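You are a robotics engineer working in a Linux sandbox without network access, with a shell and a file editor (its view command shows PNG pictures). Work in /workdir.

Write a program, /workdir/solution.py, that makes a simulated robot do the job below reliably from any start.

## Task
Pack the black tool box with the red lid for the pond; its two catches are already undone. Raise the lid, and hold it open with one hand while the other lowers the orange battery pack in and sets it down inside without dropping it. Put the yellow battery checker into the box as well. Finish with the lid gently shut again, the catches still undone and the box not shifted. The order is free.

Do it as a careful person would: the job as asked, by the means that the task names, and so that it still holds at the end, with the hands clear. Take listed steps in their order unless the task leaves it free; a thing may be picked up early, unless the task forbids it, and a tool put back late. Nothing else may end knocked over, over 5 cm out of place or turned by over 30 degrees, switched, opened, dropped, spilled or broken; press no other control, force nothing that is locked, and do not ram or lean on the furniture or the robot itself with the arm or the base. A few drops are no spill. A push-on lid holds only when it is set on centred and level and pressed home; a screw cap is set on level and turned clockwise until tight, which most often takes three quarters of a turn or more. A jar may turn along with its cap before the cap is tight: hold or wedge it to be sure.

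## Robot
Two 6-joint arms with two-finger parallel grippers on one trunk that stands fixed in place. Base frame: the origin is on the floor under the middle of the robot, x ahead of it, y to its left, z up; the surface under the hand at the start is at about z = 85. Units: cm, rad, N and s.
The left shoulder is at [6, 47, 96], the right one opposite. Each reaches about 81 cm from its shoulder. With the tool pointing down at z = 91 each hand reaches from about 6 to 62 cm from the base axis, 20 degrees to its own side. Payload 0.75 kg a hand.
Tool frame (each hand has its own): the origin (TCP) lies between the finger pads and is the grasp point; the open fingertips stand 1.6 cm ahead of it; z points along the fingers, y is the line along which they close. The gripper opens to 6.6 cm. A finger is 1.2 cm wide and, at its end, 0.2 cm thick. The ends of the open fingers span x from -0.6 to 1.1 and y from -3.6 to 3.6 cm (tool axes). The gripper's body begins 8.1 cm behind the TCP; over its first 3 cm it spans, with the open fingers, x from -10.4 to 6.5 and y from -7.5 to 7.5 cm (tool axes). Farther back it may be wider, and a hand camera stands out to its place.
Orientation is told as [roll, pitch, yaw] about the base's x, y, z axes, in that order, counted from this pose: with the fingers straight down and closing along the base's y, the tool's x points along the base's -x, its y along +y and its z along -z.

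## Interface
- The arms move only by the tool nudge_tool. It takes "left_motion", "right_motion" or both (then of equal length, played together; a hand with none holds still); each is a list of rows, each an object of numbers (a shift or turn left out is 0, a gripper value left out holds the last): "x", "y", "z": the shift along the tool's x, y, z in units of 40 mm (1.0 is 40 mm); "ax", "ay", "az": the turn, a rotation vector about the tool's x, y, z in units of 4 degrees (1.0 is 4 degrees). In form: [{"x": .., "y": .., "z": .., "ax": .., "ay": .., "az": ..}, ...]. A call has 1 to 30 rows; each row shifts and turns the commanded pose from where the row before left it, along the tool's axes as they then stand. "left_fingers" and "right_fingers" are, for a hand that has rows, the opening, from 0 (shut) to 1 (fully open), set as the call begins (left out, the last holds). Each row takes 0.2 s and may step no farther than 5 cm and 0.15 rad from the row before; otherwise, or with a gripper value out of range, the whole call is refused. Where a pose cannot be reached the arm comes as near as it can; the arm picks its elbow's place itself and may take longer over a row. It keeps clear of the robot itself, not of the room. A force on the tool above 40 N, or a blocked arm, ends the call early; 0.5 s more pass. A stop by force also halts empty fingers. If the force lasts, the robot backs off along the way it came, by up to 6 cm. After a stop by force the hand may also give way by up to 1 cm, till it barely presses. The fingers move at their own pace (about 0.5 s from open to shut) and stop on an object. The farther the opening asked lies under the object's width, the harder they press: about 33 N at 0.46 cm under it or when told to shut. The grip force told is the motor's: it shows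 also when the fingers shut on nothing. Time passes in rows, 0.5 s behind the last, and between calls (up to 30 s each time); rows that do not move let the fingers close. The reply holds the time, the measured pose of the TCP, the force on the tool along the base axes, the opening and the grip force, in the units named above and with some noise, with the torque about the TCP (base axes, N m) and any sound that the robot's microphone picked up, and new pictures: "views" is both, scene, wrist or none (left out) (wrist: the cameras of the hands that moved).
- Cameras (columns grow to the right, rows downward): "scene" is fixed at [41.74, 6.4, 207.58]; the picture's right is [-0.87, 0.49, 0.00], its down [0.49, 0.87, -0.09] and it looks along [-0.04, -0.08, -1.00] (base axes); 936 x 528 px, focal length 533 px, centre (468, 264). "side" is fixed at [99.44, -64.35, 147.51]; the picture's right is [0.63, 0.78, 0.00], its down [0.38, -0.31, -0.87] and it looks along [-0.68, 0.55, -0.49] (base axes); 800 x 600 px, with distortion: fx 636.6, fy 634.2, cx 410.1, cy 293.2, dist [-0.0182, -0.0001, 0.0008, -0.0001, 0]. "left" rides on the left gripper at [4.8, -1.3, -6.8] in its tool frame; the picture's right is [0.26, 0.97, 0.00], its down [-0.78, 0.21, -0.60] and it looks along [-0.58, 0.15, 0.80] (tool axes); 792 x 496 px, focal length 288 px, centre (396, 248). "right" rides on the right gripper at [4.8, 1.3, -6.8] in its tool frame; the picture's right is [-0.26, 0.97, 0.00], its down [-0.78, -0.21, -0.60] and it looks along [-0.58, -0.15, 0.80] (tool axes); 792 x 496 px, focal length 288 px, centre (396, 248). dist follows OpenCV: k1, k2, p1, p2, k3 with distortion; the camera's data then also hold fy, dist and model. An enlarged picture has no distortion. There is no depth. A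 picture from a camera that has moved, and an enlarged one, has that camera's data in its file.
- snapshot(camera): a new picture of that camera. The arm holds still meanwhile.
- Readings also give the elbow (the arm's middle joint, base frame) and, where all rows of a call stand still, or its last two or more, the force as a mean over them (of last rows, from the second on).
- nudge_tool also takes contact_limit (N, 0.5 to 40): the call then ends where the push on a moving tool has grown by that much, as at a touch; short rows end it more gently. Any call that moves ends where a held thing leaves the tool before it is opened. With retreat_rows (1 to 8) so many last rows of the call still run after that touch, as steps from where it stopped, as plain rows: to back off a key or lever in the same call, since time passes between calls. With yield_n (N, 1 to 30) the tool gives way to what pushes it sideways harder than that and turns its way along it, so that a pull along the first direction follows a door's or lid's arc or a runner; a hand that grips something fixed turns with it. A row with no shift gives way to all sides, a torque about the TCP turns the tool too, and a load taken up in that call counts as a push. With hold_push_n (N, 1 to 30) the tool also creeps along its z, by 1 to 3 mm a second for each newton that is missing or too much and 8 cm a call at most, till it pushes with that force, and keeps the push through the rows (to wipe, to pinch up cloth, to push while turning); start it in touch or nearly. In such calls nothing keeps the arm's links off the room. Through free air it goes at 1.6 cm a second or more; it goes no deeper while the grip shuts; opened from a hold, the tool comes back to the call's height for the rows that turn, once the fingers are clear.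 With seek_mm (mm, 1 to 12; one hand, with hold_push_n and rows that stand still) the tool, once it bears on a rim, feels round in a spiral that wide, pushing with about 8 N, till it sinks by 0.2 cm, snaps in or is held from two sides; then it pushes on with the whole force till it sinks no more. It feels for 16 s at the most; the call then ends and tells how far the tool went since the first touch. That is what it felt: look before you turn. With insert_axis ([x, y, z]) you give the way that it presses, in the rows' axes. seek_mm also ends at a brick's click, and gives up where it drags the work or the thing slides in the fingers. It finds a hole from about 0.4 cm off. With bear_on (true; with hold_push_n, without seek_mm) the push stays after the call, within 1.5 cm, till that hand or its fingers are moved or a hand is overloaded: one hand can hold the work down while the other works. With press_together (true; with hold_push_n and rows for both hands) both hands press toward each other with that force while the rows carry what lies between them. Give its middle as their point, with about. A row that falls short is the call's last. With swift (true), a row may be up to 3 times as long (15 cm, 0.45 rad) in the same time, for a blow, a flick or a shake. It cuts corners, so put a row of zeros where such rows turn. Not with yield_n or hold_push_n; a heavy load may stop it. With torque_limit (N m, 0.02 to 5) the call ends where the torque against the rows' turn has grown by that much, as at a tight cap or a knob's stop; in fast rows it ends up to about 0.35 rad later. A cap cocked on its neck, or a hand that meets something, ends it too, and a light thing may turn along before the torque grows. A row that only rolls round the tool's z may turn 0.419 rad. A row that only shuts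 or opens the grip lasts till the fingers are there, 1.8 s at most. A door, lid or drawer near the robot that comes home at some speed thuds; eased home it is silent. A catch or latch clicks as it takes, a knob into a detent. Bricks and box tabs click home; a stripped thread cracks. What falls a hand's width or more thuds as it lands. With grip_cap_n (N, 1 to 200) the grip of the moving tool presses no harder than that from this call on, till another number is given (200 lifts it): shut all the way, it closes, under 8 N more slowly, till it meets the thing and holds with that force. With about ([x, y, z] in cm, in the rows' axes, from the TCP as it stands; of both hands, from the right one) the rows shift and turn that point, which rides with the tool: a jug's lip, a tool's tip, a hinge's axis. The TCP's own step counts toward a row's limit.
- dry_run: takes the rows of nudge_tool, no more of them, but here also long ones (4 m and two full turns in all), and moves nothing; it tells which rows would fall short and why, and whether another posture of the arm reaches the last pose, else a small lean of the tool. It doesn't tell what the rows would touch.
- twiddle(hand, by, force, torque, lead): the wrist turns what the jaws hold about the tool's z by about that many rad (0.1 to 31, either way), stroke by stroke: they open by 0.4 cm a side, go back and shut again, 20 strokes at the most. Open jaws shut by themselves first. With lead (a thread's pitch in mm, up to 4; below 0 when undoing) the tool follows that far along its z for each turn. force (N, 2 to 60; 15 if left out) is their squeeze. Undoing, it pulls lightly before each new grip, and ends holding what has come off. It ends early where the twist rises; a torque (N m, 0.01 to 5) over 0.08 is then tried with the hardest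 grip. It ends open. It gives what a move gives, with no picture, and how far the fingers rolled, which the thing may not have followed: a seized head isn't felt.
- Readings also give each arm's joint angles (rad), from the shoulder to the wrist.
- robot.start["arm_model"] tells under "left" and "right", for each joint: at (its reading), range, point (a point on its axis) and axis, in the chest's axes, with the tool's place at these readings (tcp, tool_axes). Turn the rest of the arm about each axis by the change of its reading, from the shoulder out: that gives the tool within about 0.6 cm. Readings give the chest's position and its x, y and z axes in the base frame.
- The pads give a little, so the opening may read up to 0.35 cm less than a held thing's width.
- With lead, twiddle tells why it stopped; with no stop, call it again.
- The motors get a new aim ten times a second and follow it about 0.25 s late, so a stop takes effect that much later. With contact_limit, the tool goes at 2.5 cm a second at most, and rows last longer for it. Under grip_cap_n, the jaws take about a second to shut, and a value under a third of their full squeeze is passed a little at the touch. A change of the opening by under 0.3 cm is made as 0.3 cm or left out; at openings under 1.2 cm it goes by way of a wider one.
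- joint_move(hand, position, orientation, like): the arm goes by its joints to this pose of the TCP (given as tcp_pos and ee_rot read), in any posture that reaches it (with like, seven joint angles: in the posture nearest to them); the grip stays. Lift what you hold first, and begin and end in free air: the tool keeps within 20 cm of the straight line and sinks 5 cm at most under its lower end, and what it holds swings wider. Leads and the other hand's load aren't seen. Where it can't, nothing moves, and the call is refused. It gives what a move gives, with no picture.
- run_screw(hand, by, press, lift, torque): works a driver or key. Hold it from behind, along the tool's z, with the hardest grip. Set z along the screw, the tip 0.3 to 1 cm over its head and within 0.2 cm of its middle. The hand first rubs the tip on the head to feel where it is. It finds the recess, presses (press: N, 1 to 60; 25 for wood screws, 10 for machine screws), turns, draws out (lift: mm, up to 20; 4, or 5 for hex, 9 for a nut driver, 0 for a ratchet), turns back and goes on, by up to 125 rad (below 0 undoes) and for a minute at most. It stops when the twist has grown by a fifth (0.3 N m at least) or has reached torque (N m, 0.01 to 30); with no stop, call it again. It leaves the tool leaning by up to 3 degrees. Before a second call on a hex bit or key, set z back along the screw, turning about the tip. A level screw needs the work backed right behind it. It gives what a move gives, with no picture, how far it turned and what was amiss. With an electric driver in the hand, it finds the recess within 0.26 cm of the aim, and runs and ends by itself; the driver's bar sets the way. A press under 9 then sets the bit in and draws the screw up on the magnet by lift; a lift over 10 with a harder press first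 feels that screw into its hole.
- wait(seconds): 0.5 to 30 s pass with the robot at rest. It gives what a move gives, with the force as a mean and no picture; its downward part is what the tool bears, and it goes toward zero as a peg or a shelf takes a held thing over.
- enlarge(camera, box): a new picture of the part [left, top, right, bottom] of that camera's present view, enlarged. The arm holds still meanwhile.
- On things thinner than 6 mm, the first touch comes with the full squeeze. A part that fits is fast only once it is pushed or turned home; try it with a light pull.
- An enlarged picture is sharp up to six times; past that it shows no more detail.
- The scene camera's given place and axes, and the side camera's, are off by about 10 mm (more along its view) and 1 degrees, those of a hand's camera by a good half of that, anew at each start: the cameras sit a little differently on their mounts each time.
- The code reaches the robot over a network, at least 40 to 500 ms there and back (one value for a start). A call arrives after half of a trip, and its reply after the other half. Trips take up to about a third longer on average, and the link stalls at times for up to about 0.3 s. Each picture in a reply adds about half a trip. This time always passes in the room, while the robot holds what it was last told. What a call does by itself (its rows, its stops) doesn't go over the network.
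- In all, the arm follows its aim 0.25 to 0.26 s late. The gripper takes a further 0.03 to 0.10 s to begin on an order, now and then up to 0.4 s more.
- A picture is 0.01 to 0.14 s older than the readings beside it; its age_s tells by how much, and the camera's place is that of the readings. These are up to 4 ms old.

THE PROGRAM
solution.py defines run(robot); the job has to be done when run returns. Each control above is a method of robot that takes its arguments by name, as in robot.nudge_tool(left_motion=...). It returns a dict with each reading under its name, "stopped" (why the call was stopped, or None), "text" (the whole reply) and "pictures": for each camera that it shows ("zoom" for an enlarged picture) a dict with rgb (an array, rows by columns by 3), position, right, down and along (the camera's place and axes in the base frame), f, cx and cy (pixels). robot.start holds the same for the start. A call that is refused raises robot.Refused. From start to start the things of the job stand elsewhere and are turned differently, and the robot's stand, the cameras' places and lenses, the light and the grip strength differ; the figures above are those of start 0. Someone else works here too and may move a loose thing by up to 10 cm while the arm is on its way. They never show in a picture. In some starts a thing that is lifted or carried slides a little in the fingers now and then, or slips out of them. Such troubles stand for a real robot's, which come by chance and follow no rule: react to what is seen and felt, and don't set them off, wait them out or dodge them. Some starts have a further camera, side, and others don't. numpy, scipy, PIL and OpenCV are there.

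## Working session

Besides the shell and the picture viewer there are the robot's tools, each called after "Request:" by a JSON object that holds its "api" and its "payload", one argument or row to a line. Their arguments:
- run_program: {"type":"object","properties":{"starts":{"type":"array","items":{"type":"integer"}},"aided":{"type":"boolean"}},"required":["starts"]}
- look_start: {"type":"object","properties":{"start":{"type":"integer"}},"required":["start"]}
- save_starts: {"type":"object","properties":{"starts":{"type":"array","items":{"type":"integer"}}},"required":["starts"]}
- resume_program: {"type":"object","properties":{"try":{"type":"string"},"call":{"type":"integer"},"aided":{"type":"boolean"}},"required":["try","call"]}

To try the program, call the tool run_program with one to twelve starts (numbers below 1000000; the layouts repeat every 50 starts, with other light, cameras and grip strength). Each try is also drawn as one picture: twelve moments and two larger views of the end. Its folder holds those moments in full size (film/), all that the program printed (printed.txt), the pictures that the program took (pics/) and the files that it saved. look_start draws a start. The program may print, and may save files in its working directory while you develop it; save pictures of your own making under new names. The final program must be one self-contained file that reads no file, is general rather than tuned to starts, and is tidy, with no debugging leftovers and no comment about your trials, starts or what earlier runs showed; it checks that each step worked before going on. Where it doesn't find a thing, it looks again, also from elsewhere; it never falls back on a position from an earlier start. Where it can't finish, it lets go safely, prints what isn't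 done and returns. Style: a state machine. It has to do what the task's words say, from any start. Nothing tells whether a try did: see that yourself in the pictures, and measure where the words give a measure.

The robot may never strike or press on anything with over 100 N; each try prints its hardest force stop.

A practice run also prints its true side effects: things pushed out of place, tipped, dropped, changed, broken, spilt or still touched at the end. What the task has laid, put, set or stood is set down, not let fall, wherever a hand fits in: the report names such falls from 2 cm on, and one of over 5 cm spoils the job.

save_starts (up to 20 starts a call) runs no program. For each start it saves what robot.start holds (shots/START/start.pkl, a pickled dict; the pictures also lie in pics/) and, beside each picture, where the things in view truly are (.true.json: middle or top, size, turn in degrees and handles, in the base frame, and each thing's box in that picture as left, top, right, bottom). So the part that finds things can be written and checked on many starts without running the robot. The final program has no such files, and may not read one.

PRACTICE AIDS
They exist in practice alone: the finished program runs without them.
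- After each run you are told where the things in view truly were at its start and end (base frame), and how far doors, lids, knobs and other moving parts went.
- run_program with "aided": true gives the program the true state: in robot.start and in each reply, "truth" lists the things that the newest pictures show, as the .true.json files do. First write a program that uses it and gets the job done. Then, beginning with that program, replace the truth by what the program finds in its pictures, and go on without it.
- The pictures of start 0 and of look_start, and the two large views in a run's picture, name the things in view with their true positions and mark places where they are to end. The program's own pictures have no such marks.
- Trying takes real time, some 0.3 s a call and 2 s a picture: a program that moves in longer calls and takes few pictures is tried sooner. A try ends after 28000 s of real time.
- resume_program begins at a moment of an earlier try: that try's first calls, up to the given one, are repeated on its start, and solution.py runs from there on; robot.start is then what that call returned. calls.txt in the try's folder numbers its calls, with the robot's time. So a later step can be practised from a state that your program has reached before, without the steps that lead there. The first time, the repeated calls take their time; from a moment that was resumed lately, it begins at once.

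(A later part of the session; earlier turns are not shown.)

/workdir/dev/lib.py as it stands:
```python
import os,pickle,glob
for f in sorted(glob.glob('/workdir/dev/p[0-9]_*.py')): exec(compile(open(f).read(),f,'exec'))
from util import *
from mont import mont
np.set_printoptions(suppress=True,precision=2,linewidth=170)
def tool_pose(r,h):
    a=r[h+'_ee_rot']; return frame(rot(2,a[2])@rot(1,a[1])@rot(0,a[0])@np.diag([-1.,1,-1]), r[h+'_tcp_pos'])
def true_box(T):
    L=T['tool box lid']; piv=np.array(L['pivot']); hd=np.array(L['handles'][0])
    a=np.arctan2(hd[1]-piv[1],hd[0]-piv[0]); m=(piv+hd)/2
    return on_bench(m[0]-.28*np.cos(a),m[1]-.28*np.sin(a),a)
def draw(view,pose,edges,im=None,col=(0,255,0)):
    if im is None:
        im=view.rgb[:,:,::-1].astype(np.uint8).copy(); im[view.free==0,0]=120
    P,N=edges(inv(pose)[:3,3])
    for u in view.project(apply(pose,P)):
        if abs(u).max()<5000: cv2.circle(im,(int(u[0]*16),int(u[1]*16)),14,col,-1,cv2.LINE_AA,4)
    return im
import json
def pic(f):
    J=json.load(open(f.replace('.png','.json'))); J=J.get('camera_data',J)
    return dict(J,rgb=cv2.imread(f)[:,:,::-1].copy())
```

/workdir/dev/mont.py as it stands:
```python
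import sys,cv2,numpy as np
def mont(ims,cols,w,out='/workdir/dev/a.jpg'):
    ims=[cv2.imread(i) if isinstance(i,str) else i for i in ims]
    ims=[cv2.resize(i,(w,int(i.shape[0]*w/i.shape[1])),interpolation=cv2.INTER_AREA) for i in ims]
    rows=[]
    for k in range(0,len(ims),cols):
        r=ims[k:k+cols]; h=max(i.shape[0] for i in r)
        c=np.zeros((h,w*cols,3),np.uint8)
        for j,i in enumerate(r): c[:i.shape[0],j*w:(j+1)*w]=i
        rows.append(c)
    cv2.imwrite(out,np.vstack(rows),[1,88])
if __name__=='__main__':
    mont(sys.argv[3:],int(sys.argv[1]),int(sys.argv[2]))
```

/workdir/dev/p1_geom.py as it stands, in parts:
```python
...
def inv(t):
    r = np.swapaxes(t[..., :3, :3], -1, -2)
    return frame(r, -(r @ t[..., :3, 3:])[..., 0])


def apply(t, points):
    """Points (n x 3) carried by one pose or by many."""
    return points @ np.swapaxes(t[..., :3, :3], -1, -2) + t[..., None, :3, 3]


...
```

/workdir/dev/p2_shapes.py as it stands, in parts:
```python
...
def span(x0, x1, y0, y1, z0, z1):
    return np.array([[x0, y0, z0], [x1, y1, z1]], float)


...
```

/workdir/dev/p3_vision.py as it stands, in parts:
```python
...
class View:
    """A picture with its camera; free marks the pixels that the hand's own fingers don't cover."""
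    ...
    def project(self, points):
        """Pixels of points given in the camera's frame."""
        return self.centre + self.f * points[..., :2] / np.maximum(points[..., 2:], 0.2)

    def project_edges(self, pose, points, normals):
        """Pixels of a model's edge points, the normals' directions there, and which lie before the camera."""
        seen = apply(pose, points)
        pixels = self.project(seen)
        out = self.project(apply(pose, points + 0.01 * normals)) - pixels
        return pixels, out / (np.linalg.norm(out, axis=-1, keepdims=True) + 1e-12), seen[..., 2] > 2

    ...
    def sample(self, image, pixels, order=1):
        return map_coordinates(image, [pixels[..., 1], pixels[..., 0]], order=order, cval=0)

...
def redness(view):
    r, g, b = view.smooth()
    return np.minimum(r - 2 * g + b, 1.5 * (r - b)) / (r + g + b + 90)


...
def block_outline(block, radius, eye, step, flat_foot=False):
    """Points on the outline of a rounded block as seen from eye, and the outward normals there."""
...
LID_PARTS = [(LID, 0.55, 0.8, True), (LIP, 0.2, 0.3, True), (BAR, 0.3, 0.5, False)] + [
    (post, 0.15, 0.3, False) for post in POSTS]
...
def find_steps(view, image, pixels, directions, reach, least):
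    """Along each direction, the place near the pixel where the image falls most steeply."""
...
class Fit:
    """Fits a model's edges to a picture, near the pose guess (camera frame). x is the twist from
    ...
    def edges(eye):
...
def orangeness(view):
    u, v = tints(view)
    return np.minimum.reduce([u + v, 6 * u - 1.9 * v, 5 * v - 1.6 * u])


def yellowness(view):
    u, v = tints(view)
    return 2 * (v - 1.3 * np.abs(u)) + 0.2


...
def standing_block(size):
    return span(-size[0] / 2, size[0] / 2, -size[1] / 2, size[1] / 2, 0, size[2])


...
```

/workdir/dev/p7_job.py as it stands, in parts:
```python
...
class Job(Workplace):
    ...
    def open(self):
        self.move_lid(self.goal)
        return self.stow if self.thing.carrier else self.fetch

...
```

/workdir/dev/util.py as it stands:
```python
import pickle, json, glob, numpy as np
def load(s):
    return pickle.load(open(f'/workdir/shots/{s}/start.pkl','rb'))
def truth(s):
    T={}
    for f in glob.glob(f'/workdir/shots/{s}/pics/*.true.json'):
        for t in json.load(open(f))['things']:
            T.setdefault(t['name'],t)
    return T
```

```bash
cd /workdir; sh() { grep -v '^      fit.*True' $1/log.txt | grep -v 'stow plan' | sed 's/\[lid/L/; s/shift/s/g' | cut -c1-175; }; sh runs/010_start0; echo; sh runs/010_start25; echo; sh runs/010_start9 | head -32
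```

```text
#19 survey box [ 43.93 -10.86   0.04] true [ 43.24 -10.48   0.04] off [ 1.   0.5 -0.7 -0.7  1.   0.4] [ 0.  -0.3  0.  -1.  -0.8 -4. ] L -0.0 s [0. 0.] 0.0]
#19 choose find  L -0.0 s [0. 0.] 0.0]
#21 see_thing False h5.1 L0.0 pack bel [ 50.87 -44.14] 110 true [50.0, -43.3, 87.5] 104.0 tilt 0 foot 85.0 L -0.0 s [0. 0.] 0.0]
#22 see_thing True h5.1 L0.0 pack bel [ 50.81 -43.54] 104 true [50.0, -43.3, 87.5] 104.0 tilt 0 foot 85.0 L -0.0 s [0. 0.] 0.0]
#22 choose find  L -0.0 s [0. 0.] 0.0]
#24 see_thing False h2.4 L0.0 checker bel [48.34 33.64] 80 true [47.4, 34.3, 86.5] 81.0 tilt 0 foot 85.0 L -0.0 s [0. 0.] 0.0]
#25 see_thing False h2.4 L0.0 checker bel [48.34 33.64] 80 true [47.4, 34.3, 86.5] 81.0 tilt 0 foot 85.0 L -0.0 s [0. 0.] 0.0]
#27 see_thing True h2.4 L0.0 checker bel [47.99 34.13] 80 true [47.4, 34.3, 86.5] 81.0 tilt 0 foot 85.0 L -0.0 s [0. 0.] 0.0]
#27 choose open checker left r+bar 100 L -0.0 s [0. 0.] 0.0]
#36 pinch r+bar w 1.78 err [ 0.01 -0.03 -0.01] L -0.0 s [0. 0.] 0.0]
#41 turn_lid r+bar 25 w 1.78 bel lid 23.5 s [-0.31 -0.17] -0.7 L 23.9 s [-0.3 -0.1] 0.0]
#45 turn_lid r+bar 50 w 1.78 bel lid 50.9 s [-0.04 -0.12] -0.1 L 50.4 s [-0.3 -0.1] 0.0]
#51 turn_lid r+bar 75 w 1.78 bel lid 75.5 s [ 0.08 -0.07] 0.0 L 74.9 s [-0.2 -0.1] 0.0]
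#55 turn_lid r+bar 100 w 1.78 bel lid 101.2 s [ 0.06 -0.04] -0.3 L 101.0 s [-0.1 -0.1] 0.0]
#57 see_thing True h2.4 L0.0 checker bel [47.48 34.92] 81 true [47.4, 34.3, 86.5] 81.0 tilt 0 foot 85.0 L 101.6 s [-0.1 -0.1] 0.0]
#63 see_thing True h2.4 L0.0 checker bel [47.52 35.13] 81 true [47.4, 34.3, 86.5] 81.0 tilt 0 foot 85.0 L 101.9 s [-0.1 -0.1] 0.0]
#70 see_load [-0.03  0.06] -3 true tilt 0 L 102.1 s [-0.1 -0.1] 0.0]
#70 pick True left tilt 37 w 5.11 checker bel [-0.03  0.06] -3 true [47.2, 30.9, 94.3] 81.0 tilt 0 foot 92.8 L 102.1 s [-0.1 -0.1] 0.0]
#71 see_load [-0.09  0.22] -4 true tilt 0 L 102.1 s [-0.1 -0.1] 0.0]
#81 see_load [-0.15  0.44] -5 true tilt 5 L 102.3 s [-0.1 -0.1] 0.0]
#83 leave z 85.60 checker bel [40.39 -5.69] -120 true [40.4, -5.4, 87.0] -120.0 tilt 1 foot 85.4 L 102.6 s [ 0.  -0.2] 0.0]
#94 see_thing False h2.4 L0.4 checker bel [40.39 -5.69] -120 true [40.4, -5.4, 86.9] -120.0 tilt 0 foot 85.4 L 102.8 s [ 0.1 -0.2] 0.0]
#96 see_thing True h2.4 L0.4 checker bel [40.51 -5.88] 59 true [40.4, -5.4, 86.9] -120.0 tilt 0 foot 85.4 L 102.9 s [ 0.1 -0.2] 0.0]
#96 choose open pack right l+front 100 L 102.9 s [ 0.1 -0.2] 0.0]
#104 pinch l+front w 0.41 err [-0.04 -0.19  0.19] L 103.1 s [ 0.1 -0.2] 0.0]
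#108 unpinch r+bar bel lid 103.4 s [ 0.25 -0.07] -0.2 L 103.2 s [ 0.1 -0.2] 0.0]
#111 see_thing True h5.1 L0.0 pack bel [ 49.99 -42.76] 104 true [50.0, -43.3, 87.5] 104.0 tilt 0 foot 85.0 L 103.3 s [ 0.1 -0.2] 0.0]
#114 see_thing True h5.1 L0.0 pack bel [ 50.13 -43.03] 105 true [50.0, -43.3, 87.5] 104.0 tilt 0 foot 85.0 L 103.3 s [ 0.1 -0.2] 0.0]
#123 see_load [ 0.15 -0.12] -7 true tilt 0 L 103.3 s [ 0.1 -0.2] 0.0]
#123 pick True right tilt 40 w 2.74 pack bel [ 0.15 -0.12] -7 true [51.2, -46.6, 94.6] 104.0 tilt 0 foot 92.0 L 103.3 s [ 0.1 -0.2] 0.0]
#124 see_load [ 0.16 -0.12] -7 true tilt 0 L 103.3 s [ 0.1 -0.2] 0.0]
#132 see_load [ 0.21 -0.25] -8 true tilt 6 L 103.4 s [ 0.1 -0.2] 0.0]
#134 leave z 85.55 pack bel [ 41.22 -15.51] 124 true [41.2, -16.1, 88.3] 123.0 tilt 7 foot 85.4 L 103.4 s [ 0.1 -0.2] 0.0]
      fit 144 False 35 0.95 [-0.1  0.1 13. ] [-0.8 -0.1 -0. ]
#144 see_thing False h5.1 L0.4 pack bel [ 41.22 -15.51] 124 true [41.3, -16.2, 87.9] 123.0 tilt 0 foot 85.4 L 103.4 s [ 0.1 -0.2] 0.0]
#146 see_thing True h5.1 L0.4 pack bel [ 41.33 -16.12] 120 true [41.3, -16.2, 87.9] 123.0 tilt 0 foot 85.4 L 103.4 s [ 0.1 -0.2] 0.0]
#146 choose shut  L 103.4 s [ 0.1 -0.2] 0.0]
#157 pinch r+bar w 1.78 err [-0.   -0.04 -0.09] L 103.7 s [ 0.1 -0.2] 0.0]
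#160 unpinch l+front bel lid 104.0 s [ 0.26 -0.1 ] -0.4 L 103.9 s [ 0.1 -0.2] 0.0]
#165 turn_lid r+bar 78 w 1.78 bel lid 79.3 s [ 0.39 -0.14] -0.1 L 79.1 s [ 0.1 -0.2] 0.0]
#169 turn_lid r+bar 52 w 1.78 bel lid 51.9 s [ 0.18 -0.06] -0.4 L 51.6 s [-0.1  -0.11] -0.6]
#173 turn_lid r+bar 26 w 1.78 bel lid 24.5 s [-0.09 -0.04] -0.8 L 24.9 s [-0.1  -0.01] -0.6]
#179 turn_lid r+bar 0 w 1.78 bel lid 0.3 s [0.16 0.06] 0.3 L 0.0 s [0.2  0.11] 0.6]
#183 unpinch r+bar bel lid 0.2 s [0.13 0.02] 0.4 L -0.0 s [0.2  0.11] 0.6]
#185 shut bel lid 0.1 s [0.14 0.02] 0.4 L -0.0 s [0.2  0.11] 0.6]
calls 185 pics 58 real 499 cpu 28

#20 survey box [42.92 -4.13  1.74] true [42.41 -4.5   1.74] off [ 0.  -0.1 -0.2  1.   0.8  3.2] [-1.4 -0.3 -0.3  5.  -0.7  0.9] L -0.0 s [0. 0.] 0.0]
#20 choose find  L -0.0 s [0. 0.] 0.0]
#22 see_thing False h5.1 L0.0 pack bel [0. 0.] 0 true [43.1, -22.7, 87.5] -100.0 tilt 0 foot 85.0 L -0.0 s [0. 0.] 0.0]
#23 see_thing True h5.1 L0.0 pack bel [ 43.74 -22.41] 81 true [43.1, -22.7, 87.5] -100.0 tilt 0 foot 85.0 L -0.0 s [0. 0.] 0.0]
#23 choose find  L -0.0 s [0. 0.] 0.0]
#25 see_thing False h2.4 L0.0 checker bel [51.37 29.75] 100 true [50.8, 29.1, 86.5] -80.0 tilt 0 foot 85.0 L -0.0 s [0. 0.] 0.0]
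#26 see_thing False h2.4 L0.0 checker bel [51.37 29.75] 100 true [50.8, 29.1, 86.5] -80.0 tilt 0 foot 85.0 L -0.0 s [0. 0.] 0.0]
#28 see_thing True h2.4 L0.0 checker bel [50.93 29.47] 100 true [50.8, 29.1, 86.5] -80.0 tilt 0 foot 85.0 L -0.0 s [0. 0.] 0.0]
#28 choose pass_over pack left r+bar 80 L -0.0 s [0. 0.] 0.0]
#31 see_thing True h5.1 L0.0 pack bel [ 43.66 -22.2 ] 80 true [43.1, -22.7, 87.5] -100.0 tilt 0 foot 85.0 L -0.0 s [0. 0.] 0.0]
#36 see_thing True h5.1 L0.0 pack bel [ 43.59 -22.15] 80 true [43.1, -22.7, 87.5] -100.0 tilt 0 foot 85.0 L -0.0 s [0. 0.] 0.0]
#44 see_load [0.01 0.29] -4 true tilt 0 L -0.0 s [0. 0.] 0.0]
#44 pick True right tilt -15 w 2.76 pack bel [0.01 0.29] -4 true [42.8, -24.1, 95.9] -100.0 tilt 0 foot 93.3 L -0.0 s [0. 0.] 0.0]
#49 see_load [-0.22  0.52] -5 true tilt 4 L -0.0 s [0. 0.] 0.0]
#52 leave z 103.23 pack bel [26.7  -3.62] -96 true [26.4, -4.4, 105.6] -96.0 tilt 3 foot 102.9 L -0.0 s [0. 0.] 0.0]
#58 see_thing True h5.1 L18.15 pack bel [26.79 -3.84] 84 true [26.5, -4.3, 105.4] -96.0 tilt 0 foot 102.9 L -0.0 s [0. 0.] 0.0]
#59 choose fetch pack left r+bar 80 L -0.0 s [0. 0.] 0.0]
#61 see_thing True h5.1 L18.15 pack bel [26.72 -4.09] 86 true [26.5, -4.3, 105.4] -96.0 tilt 0 foot 102.9 L -0.0 s [0. 0.] 0.0]
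#68 see_thing True h5.1 L18.15 pack bel [26.74 -4.15] 86 true [26.5, -4.3, 105.4] -96.0 tilt 0 foot 102.9 L -0.0 s [0. 0.] 0.0]
#76 see_load [-0.3 -0.1] 11 true tilt 2 L -0.0 s [0. 0.] 0.0]
#76 pick True left tilt 27 w 2.85 pack bel [-0.3 -0.1] 11 true [25.9, -1.9, 113.5] -97.0 tilt 2 foot 110.9 L -0.0 s [0. 0.] 0.0]
#86 pinch r+bar w 1.77 err [-0.08 -0.01  0.12] L -0.0 s [ 0.  -0.1] 0.0]
#92 turn_lid r+bar 20 w 1.77 bel lid 18.7 s [ 0.12 -0.39] 0.1 L 18.7 s [ 0.1 -0.5] 0.0]
#97 turn_lid r+bar 40 w 1.77 bel lid 39.2 s [ 0.23 -0.27] -0.1 L 39.0 s [ 0.2 -0.5] 0.0]
#102 turn_lid r+bar 60 w 1.77 bel lid 59.5 s [ 0.18 -0.3 ] -0.3 L 59.2 s [ 0.2  -0.58] -0.6]
#106 turn_lid r+bar 80 w 1.8 bel lid 78.0 s [ 0.17 -0.63] -0.4 L 78.6 s [ 0.1  -0.68] -0.6]
#107 see_load [-0.27 -0.14] 11 true tilt 26 L 78.6 s [ 0.1  -0.68] -0.6]
#118 see_load [-0.25 -0.01] 10 true tilt 9 L 79.1 s [ 0.1  -0.68] -0.6]
#120 leave z 85.39 pack bel [36.03 -7.69] -44 true [35.5, -7.9, 87.9] -45.0 tilt 0 foot 85.4 L 79.1 s [ 0.1  -0.68] -0.6]
#131 see_thing True h5.1 L0.4 pack bel [36.28 -7.82] 136 true [35.5, -7.9, 87.9] -45.0 tilt 0 foot 85.4 L 79.3 s [ 0.2  -0.58] -0.6]
#131 choose open checker left r+bar 90 L 79.3 s [ 0.2  -0.58] -0.6]
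#137 turn_lid r+bar 90 w 1.8 bel lid 89.2 s [ 0.27 -0.49] -0.1 L 89.4 s [ 0.2 -0.5] 0.0]
#139 see_thing True h2.4 L0.0 checker bel [50.89 29.03] 99 true [50.8, 29.1, 86.5] -80.0 tilt 0 foot 85.0 L 89.0 s [ 0.2 -0.5] 0.0]
#144 see_thing True h2.4 L0.0 checker bel [51.   28.98] 99 true [50.8, 29.1, 86.5] -80.0 tilt 0 foot 85.0 L 88.8 s [ 0.2 -0.5] 0.0]
#152 see_load [ 0.08 -0.15] -0 true tilt 0 L 88.5 s [ 0.2 -0.5] 0.0]
#152 pick True left tilt 32 w 5.13 checker bel [ 0.08 -0.15] -0 true [50.5, 32.0, 94.5] -81.0 tilt 0 foot 92.9 L 88.5 s [ 0.2 -0.5] 0.0]
#153 see_load [ 0.08 -0.16] -0 true tilt 0 L 88.5 s [ 0.2 -0.5] 0.0]
#162 see_load [0.02 0.14] -3 true tilt 1 L 88.3 s [ 0.2 -0.5] 0.0]
#164 leave z 85.49 checker bel [48.91 -6.37] -50 true [48.3, -6.4, 86.9] -51.0 tilt 0 foot 85.4 L 88.1 s [ 0.2 -0.5] 0.0]
#175 see_thing False h2.4 L0.4 checker bel [48.91 -6.37] -50 true [48.2, -6.5, 86.9] -50.0 tilt 0 foot 85.4 L 88.1 s [ 0.2 -0.5] 0.0]
#177 see_thing True h2.4 L0.4 checker bel [48.87 -6.8 ] 130 true [48.2, -6.5, 86.9] -50.0 tilt 0 foot 85.4 L 88.1 s [ 0.2 -0.5] 0.0]
#177 choose shut  L 88.1 s [ 0.2 -0.5] 0.0]
      fit 184 False 48 0.32 [-0.4  2.2 -0.2] [-0.4 -0.1 -0.6]
#184 turn_lid RAISES the lid hasn't followed the hand
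#184 shut RAISES the lid hasn't followed the hand
#184 setback the lid hasn't followed the hand -> recover L 63.5 s [ 0.1  -0.48] -0.6]
      fit 186 False 46 0.31 [-0.7  2.3 -0.2] [ 0.1  0.  -2. ]
#186 recover choose state 674 bel lid 64.3 s [0.01 0.24] -0.2 L 63.4 s [ 0.1  -0.48] -0.6]
#186 choose shut  L 63.4 s [ 0.1  -0.48] -0.6]
#192 turn_lid r+bar 43 w 1.83 bel lid 42.1 s [-0.09 -0.29] -0.8 L 41.9 s [-0.1  -0.58] -0.6]
#198 turn_lid r+bar 21 w 1.83 bel lid 18.9 s [ 0.08 -0.33] -0.8 L 18.9 s [ 0.1  -0.48] -0.6]
   HEARD 200 heard: thud
#203 turn_lid r+bar 0 w 1.8 bel lid 0.1 s [ 0.09 -0.09] -0.5 L 0.0 s [ 0.1  -0.18] -0.6]
#207 unpinch r+bar bel lid 0.0 s [ 0.01 -0.09] -0.5 L -0.0 s [ 0.   -0.18] -0.6]
#209 shut bel lid 0.0 s [ 0.02 -0.1 ] -0.5 L -0.0 s [ 0.   -0.18] -0.6]
calls 209 pics 57 real 453 cpu 30

#18 survey box [43.61 -3.77  4.8 ] true [43.05 -3.7  -1.47] off [ 0.6 -0.3 -0.1 -1.3 -0.5  0. ] [-1.3 -0.2 -0.8  3.1  0.7  1. ] L -0.0 s [0. 0.] 0.0]
#18 choose find  L -0.0 s [0. 0.] 0.0]
      fit 20 False 13 0.15 [-1.   0.2 -2. ] [-0.5 -2.3  0.7]
#20 see_thing False h5.1 L0.0 pack bel [ 46.17 -27.01] 50 true [45.9, -26.4, 87.5] 47.0 tilt 0 foot 85.0 L -0.0 s [0. 0.] 0.0]
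#21 see_thing False h5.1 L0.0 pack bel [ 46.17 -27.01] 50 true [45.9, -26.4, 87.5] 47.0 tilt 0 foot 85.0 L -0.0 s [0. 0.] 0.0]
#23 see_thing True h5.1 L0.0 pack bel [ 46.16 -26.36] 45 true [45.9, -26.4, 87.5] 47.0 tilt 0 foot 85.0 L -0.0 s [0. 0.] 0.0]
#23 choose find  L -0.0 s [0. 0.] 0.0]
#25 see_thing True h2.4 L0.0 checker bel [35.99 36.32] 136 true [35.9, 36.5, 86.5] -43.0 tilt 0 foot 85.0 L -0.0 s [0. 0.] 0.0]
#25 choose pass_over checker right l-bar 80 L -0.0 s [0. 0.] 0.0]
#28 see_thing True h2.4 L0.0 checker bel [36.05 36.72] 136 true [35.9, 36.5, 86.5] -43.0 tilt 0 foot 85.0 L -0.0 s [0. 0.] 0.0]
#32 see_thing True h2.4 L0.0 checker bel [35.96 36.72] 136 true [35.9, 36.5, 86.5] -43.0 tilt 0 foot 85.0 L -0.0 s [0. 0.] 0.0]
#39 see_load [ 0.11 -0.06] -3 true tilt 0 L -0.0 s [0. 0.] 0.0]
#39 pick True left tilt 22 w 5.13 checker bel [ 0.11 -0.06] -3 true [37.4, 35.1, 94.3] -44.0 tilt 0 foot 92.8 L -0.0 s [0. 0.] 0.0]
#44 see_load [ 0.09 -0.11] -2 true tilt 3 L -0.0 s [0. 0.] 0.0]
#46 leave z 102.68 checker bel [27.48 -2.49] -85 true [27.0, -2.0, 104.6] 95.0 tilt 3 foot 102.9 L -0.0 s [0. 0.] 0.0]
#51 see_thing True h2.4 L18.15 checker bel [27.41 -2.33] 95 true [27.0, -2.0, 104.4] 95.0 tilt 0 foot 102.9 L -0.0 s [0. 0.] 0.0]
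#52 choose fetch checker right l-bar 80 L -0.0 s [0. 0.] 0.0]
#54 see_thing True h2.4 L18.15 checker bel [27.31 -1.78] 94 true [27.0, -2.0, 104.4] 95.0 tilt 0 foot 102.9 L -0.0 s [0. 0.] 0.0]
#58 see_thing True h2.4 L18.15 checker bel [27.31 -1.68] 94 true [27.0, -2.0, 104.4] 95.0 tilt 0 foot 102.9 L -0.0 s [0. 0.] 0.0]
#67 see_load [ 0.19 -0.43] -1 true tilt 1 L -0.0 s [0. 0.] 0.0]
#67 pick True right tilt 23 w 5.15 checker bel [ 0.19 -0.43] -1 true [27.2, -4.0, 112.3] 95.0 tilt 1 foot 110.7 L -0.0 s [0. 0.] 0.0]
   STOP 68 stopped in row 30 (left hand): the force on the tool passed its limit at 40 N (the readings are from after the stop) (hand on the other arm); the commanded pose is 
#68 pinch RAISES the left arm stopped: stopped in row 30 (left hand): the force on the tool passed its limit at 40 N (the readings are from after the stop) (hand on the other 
#68 setback the left arm stopped: stopped in row 30 (left hand): the force on the tool passed its limit at 40 N (the readings are from after the stop) (hand on the other arm);
      fit 70 False 0 0.0 [0. 0. 0.] [0. 0. 0.]
      fit 70 False 16 0.17 [-5.9 -0.   1.6] [-2.2 -1.2 -8.3]
#71 recover RAISES the left arm stopped: it fell short
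#71 setback the left arm stopped: it fell short -> recover L -0.0 s [0. 0.] 0.0]
      fit 73 False 15 0.11 [-0. -0.  0.] [-0.  -0.5 -0.1]
      fit 73 False 16 0.12 [-0.4 -0.   0.1] [-0.1 -0.5 -0.2]
#74 recover choose state 1056 bel lid -0.1 s [-0.01  0.01] 0.0 L -0.0 s [0. 0.] 0.0]
#74 choose open checker right l-bar 80 L -0.0 s [0. 0.] 0.0]
```

```bash
cd /workdir/dev; python3 - <<'E'
import pickle,numpy as np
np.set_printoptions(suppress=True,precision=2,linewidth=170)
D=pickle.load(open('../runs/010_start9/data.pkl','rb'))
for n,h,q0,cmd,q1,_,l in D:
    if n in (68,71): print(n,h,q0,'\n',cmd[::3],'\n end',q1)
E
sed -n 66,70p ../runs/010_start9/calls.txt | cut -c1-200; sed -n 197,203p ../runs/010_start25/calls.txt | cut -c1-200; ls ../runs/010_start9/film; python3 mont.py 3 520 ../runs/010_start25/fit_18[46]*.jpg ../runs/010_start25/fit_192*.jpg ../runs/010_start9/film/0[5-6]*
```

```text
68 left [ 0.   -0.34  1.58 -0.01  1.9   0.01] 
 [[-0.02 -0.38  1.61 -0.05  1.82  0.07]
 [-0.08 -0.45  1.71 -0.2   1.56  0.25]
 [-0.18 -0.46  1.8  -0.38  1.27  0.4 ]
 [-0.3  -0.39  1.9  -0.62  0.94  0.52]
 [-0.46 -0.29  1.95 -0.91  0.58  0.65]
 [-0.64 -0.17  1.95 -1.23  0.22  0.81]
 [-0.82 -0.06  1.86 -1.54 -0.13  1.01]
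 [-0.99  0.08  1.67 -1.82 -0.48  1.19]
 [-1.13  0.26  1.39 -2.06 -0.83  1.34]
 [-1.27  0.48  1.06 -2.27 -1.18  1.45]] 
 end [-1.18  0.41  1.15 -2.19 -1.1   1.37]
71 left [-1.17  0.41  1.15 -2.2  -1.1   1.38] 
 [[-1.15  0.33  1.26 -2.2  -1.    1.35]
 [-1.09  0.12  1.57 -2.17 -0.7   1.25]
 [-1.02 -0.02  1.8  -2.06 -0.44  1.15]
 [-0.93 -0.1   1.95 -1.85 -0.2   1.05]
 [-0.81 -0.16  2.02 -1.6   0.07  0.91]
 [-0.65 -0.23  2.05 -1.32  0.4   0.74]
 [-0.46 -0.31  2.03 -1.05  0.8   0.55]
 [-0.28 -0.38  1.94 -0.74  1.2   0.36]
 [-0.13 -0.38  1.79 -0.39  1.57  0.17]
 [ 0.   -0.34  1.58  0.    1.9   0.  ]] 
 end [-0.85 -0.14  2.   -1.93 -0.02  1.2 ]
66 156.0 s nudge_tool
67 156.1 s snapshot
68 164.1 s nudge_tool
69 165.9 s nudge_tool
70 165.9 s snapshot
197 348.0 s nudge_tool
198 348.0 s enlarge
199 349.7 s nudge_tool
200 352.1 s nudge_tool
201 353.0 s nudge_tool
202 354.0 s nudge_tool
203 354.1 s enlarge
00_0s.png
01_21s.png
02_44s.png
03_66s.png
04_92s.png
05_112s.png
06_142s.png
07_166s.png
08_210s.png
09_248s.png
10_278s.png
11_317s.png
```

View /workdir/dev/a.jpg

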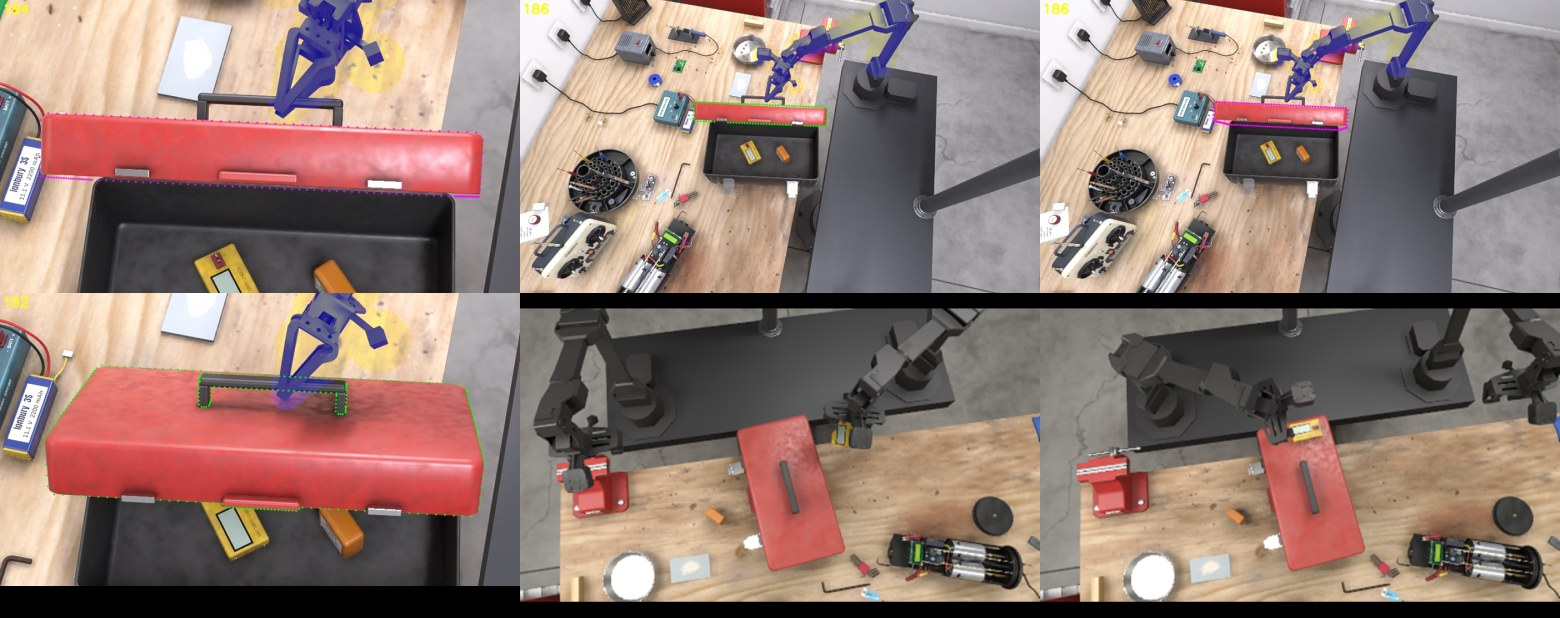

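```bash
cd /workdir/dev; python3 mont.py 3 528 ../runs/010_start0/fit_{114,123,132,063,070,081}*.jpg ../runs/010_start25/fit_{068,076,118}*.jpg
```

```text
(no output)
```

View /workdir/dev/a.jpg

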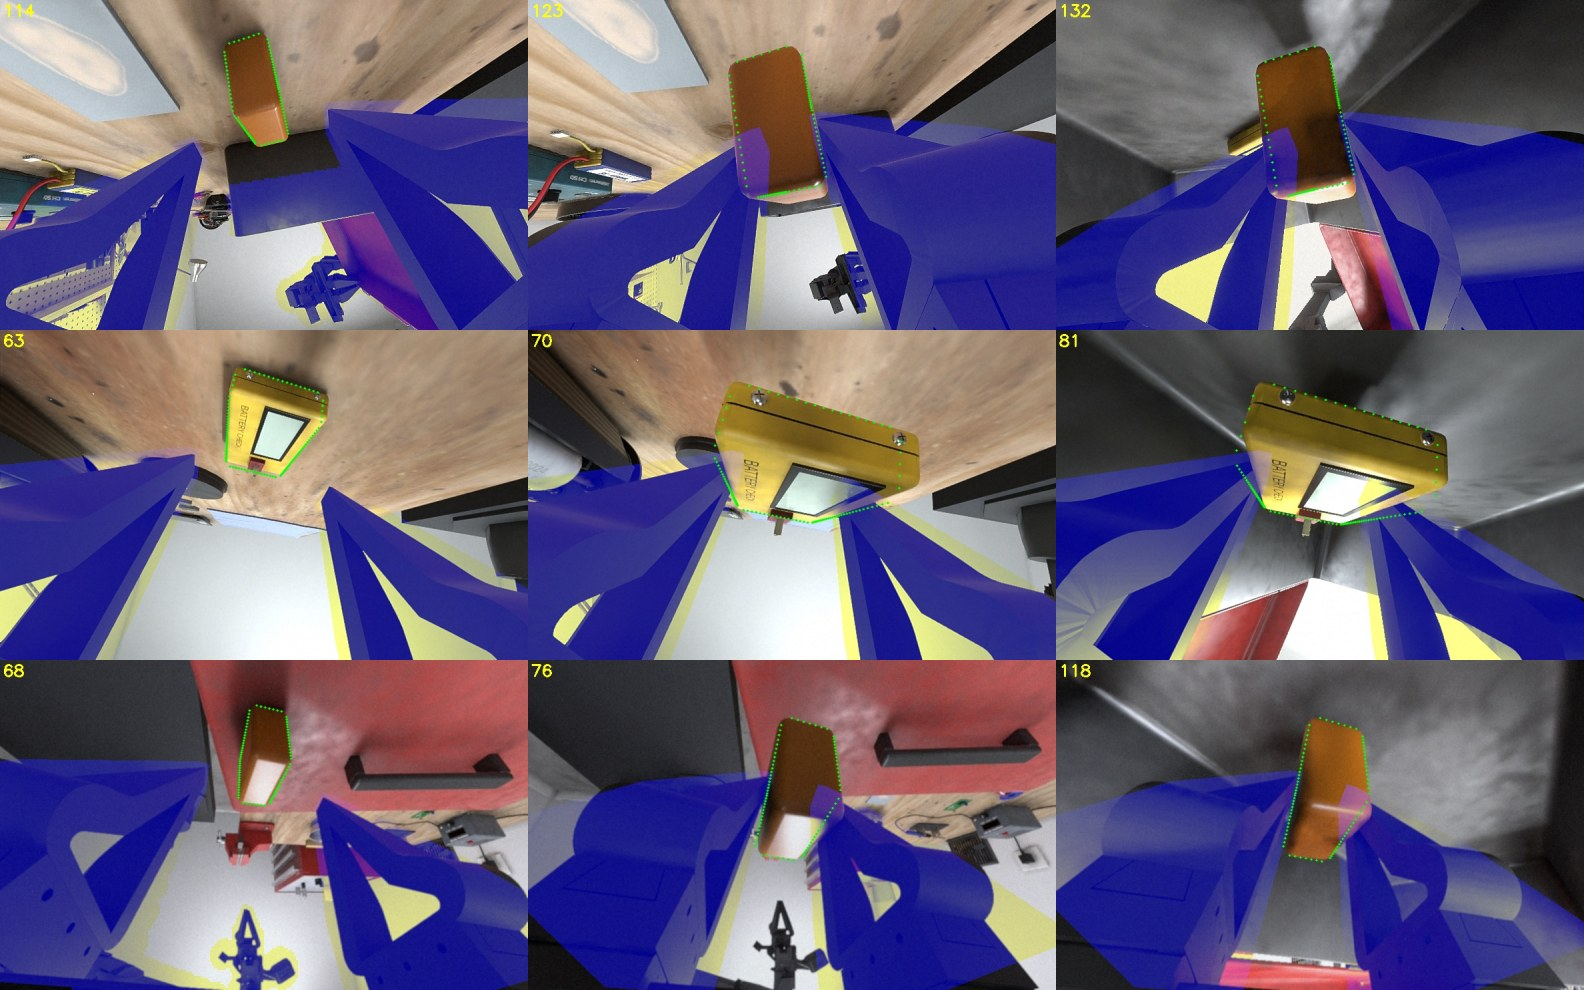

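```bash
cd /workdir/dev; cat > c10.py <<'E'
from lib import *
import types
F=[]
for r in ('009_start10','010_start0','010_start25','010_start9'):
    F+=pickle.load(open(f'../runs/{r}/fits.pkl','rb'))
def mk(f):
    n,rgb,free,fo,c,g,p,uv,good,lid=f
    v=View.__new__(View); v.rgb=rgb.astype(np.float32); v.free=free; v.f=fo; v.centre=c; return v
def resid(v,im,edges,pose,least):
    P,N=edges(inv(pose)[:3,3]); px,out,ah=v.project_edges(pose,P,N)
    off,found,free=find_steps(v,im,px,out,4,least); ok=free&ah
    return np.where(found,np.minimum(np.abs(off),3),3)[ok].mean()
prior=np.diag(np.square([.06,.06,.06,.8,.8,.8]))
C=[];P=[]
for f in F:
    if f[-1] or not f[-2] or f[0]==0: continue
    v=mk(f); c=v.project(apply(f[6],np.array([[0,0,1.5]])))
    if f[6][2,3]>22: continue
    ins=0.75*f[7]+0.25*f[7].mean(0)
    y=np.median(v.sample(yellowness(v),ins)); o=np.median(v.sample(orangeness(v),ins))
    (C if y>o else P).append((v,yellowness(v) if y>o else orangeness(v),f[6]))
print(len(C),len(P))
for S,sizes in ((C,[(l,5.2,h) for l in (8.0,8.4) for h in (1.8,2.0,2.2,2.4)]),(P,[(l,w,h) for l in (5.6,5.8) for w in (2.7,2.8) for h in (4.9,5.1)])):
    for size in sizes:
        o=f'{size}: '
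        for rad in (0.15,0.25,0.35,0.5):
            e=lambda eye: block_outline(standing_block(size),rad,eye,0.25)
            o+=' %.2f'%np.mean([resid(v,im,e,Fit(v,im,e,p,prior,np.zeros(6),[12,8,5,3,3],0.1).pose,0.1) for v,im,p in S])
        print(o,flush=True)
L=[(mk(f),f[6]) for f in F if f[-1] and f[-2]][::2]
L=[(v,redness(v),p) for v,p in L]; print(len(L))
prior=np.diag(np.square([.02,.02,.02,.5,.5,.5]))
for top in (18.15,17.9,17.7):
  o=f'{top}: '
  for rad in (0.55,0.8,1.0,1.2):
    LID_PARTS[0]=(span(-10.2,10.2,-20,20,12.4,top),rad,0.8,True)
    o+=' %.2f'%np.mean([resid(v,im,lid_edges,Fit(v,im,lid_edges,p,prior,np.zeros(6),[8,5,3,3],0.03).pose,0.03) for v,im,p in L])
  print(o,flush=True)
E
time python3 c10.py
```

```text
23 22
(8.0, 5.2, 1.8):  0.84 0.94 0.88 1.02
(8.0, 5.2, 2.0):  0.74 0.70 0.68 0.74
(8.0, 5.2, 2.2):  0.69 0.70 0.67 0.70
(8.0, 5.2, 2.4):  0.75 0.75 0.70 0.69
(8.4, 5.2, 1.8):  0.71 0.76 0.80 0.88
(8.4, 5.2, 2.0):  0.76 0.73 0.69 0.72
(8.4, 5.2, 2.2):  0.84 0.83 0.80 0.76
(8.4, 5.2, 2.4):  0.92 0.92 0.88 0.85
(5.6, 2.7, 4.9):  0.75 0.67 0.66 0.59
(5.6, 2.7, 5.1):  0.86 0.72 0.64 0.65
(5.6, 2.8, 4.9):  0.81 0.78 0.74 0.69
(5.6, 2.8, 5.1):  0.78 0.75 0.66 0.63
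(5.8, 2.7, 4.9):  0.79 0.68 0.58 0.59
(5.8, 2.7, 5.1):  0.87 0.72 0.60 0.64
(5.8, 2.8, 4.9):  0.81 0.79 0.74 0.66
(5.8, 2.8, 5.1):  0.80 0.71 0.66 0.58
56
18.15:  0.85 0.85 0.89 0.90
17.9:  0.91 0.91 0.97 1.07
17.7:  0.97 1.10 1.13 1.15
real	0m17.143s
user	0m16.283s
sys	0m1.011s
```

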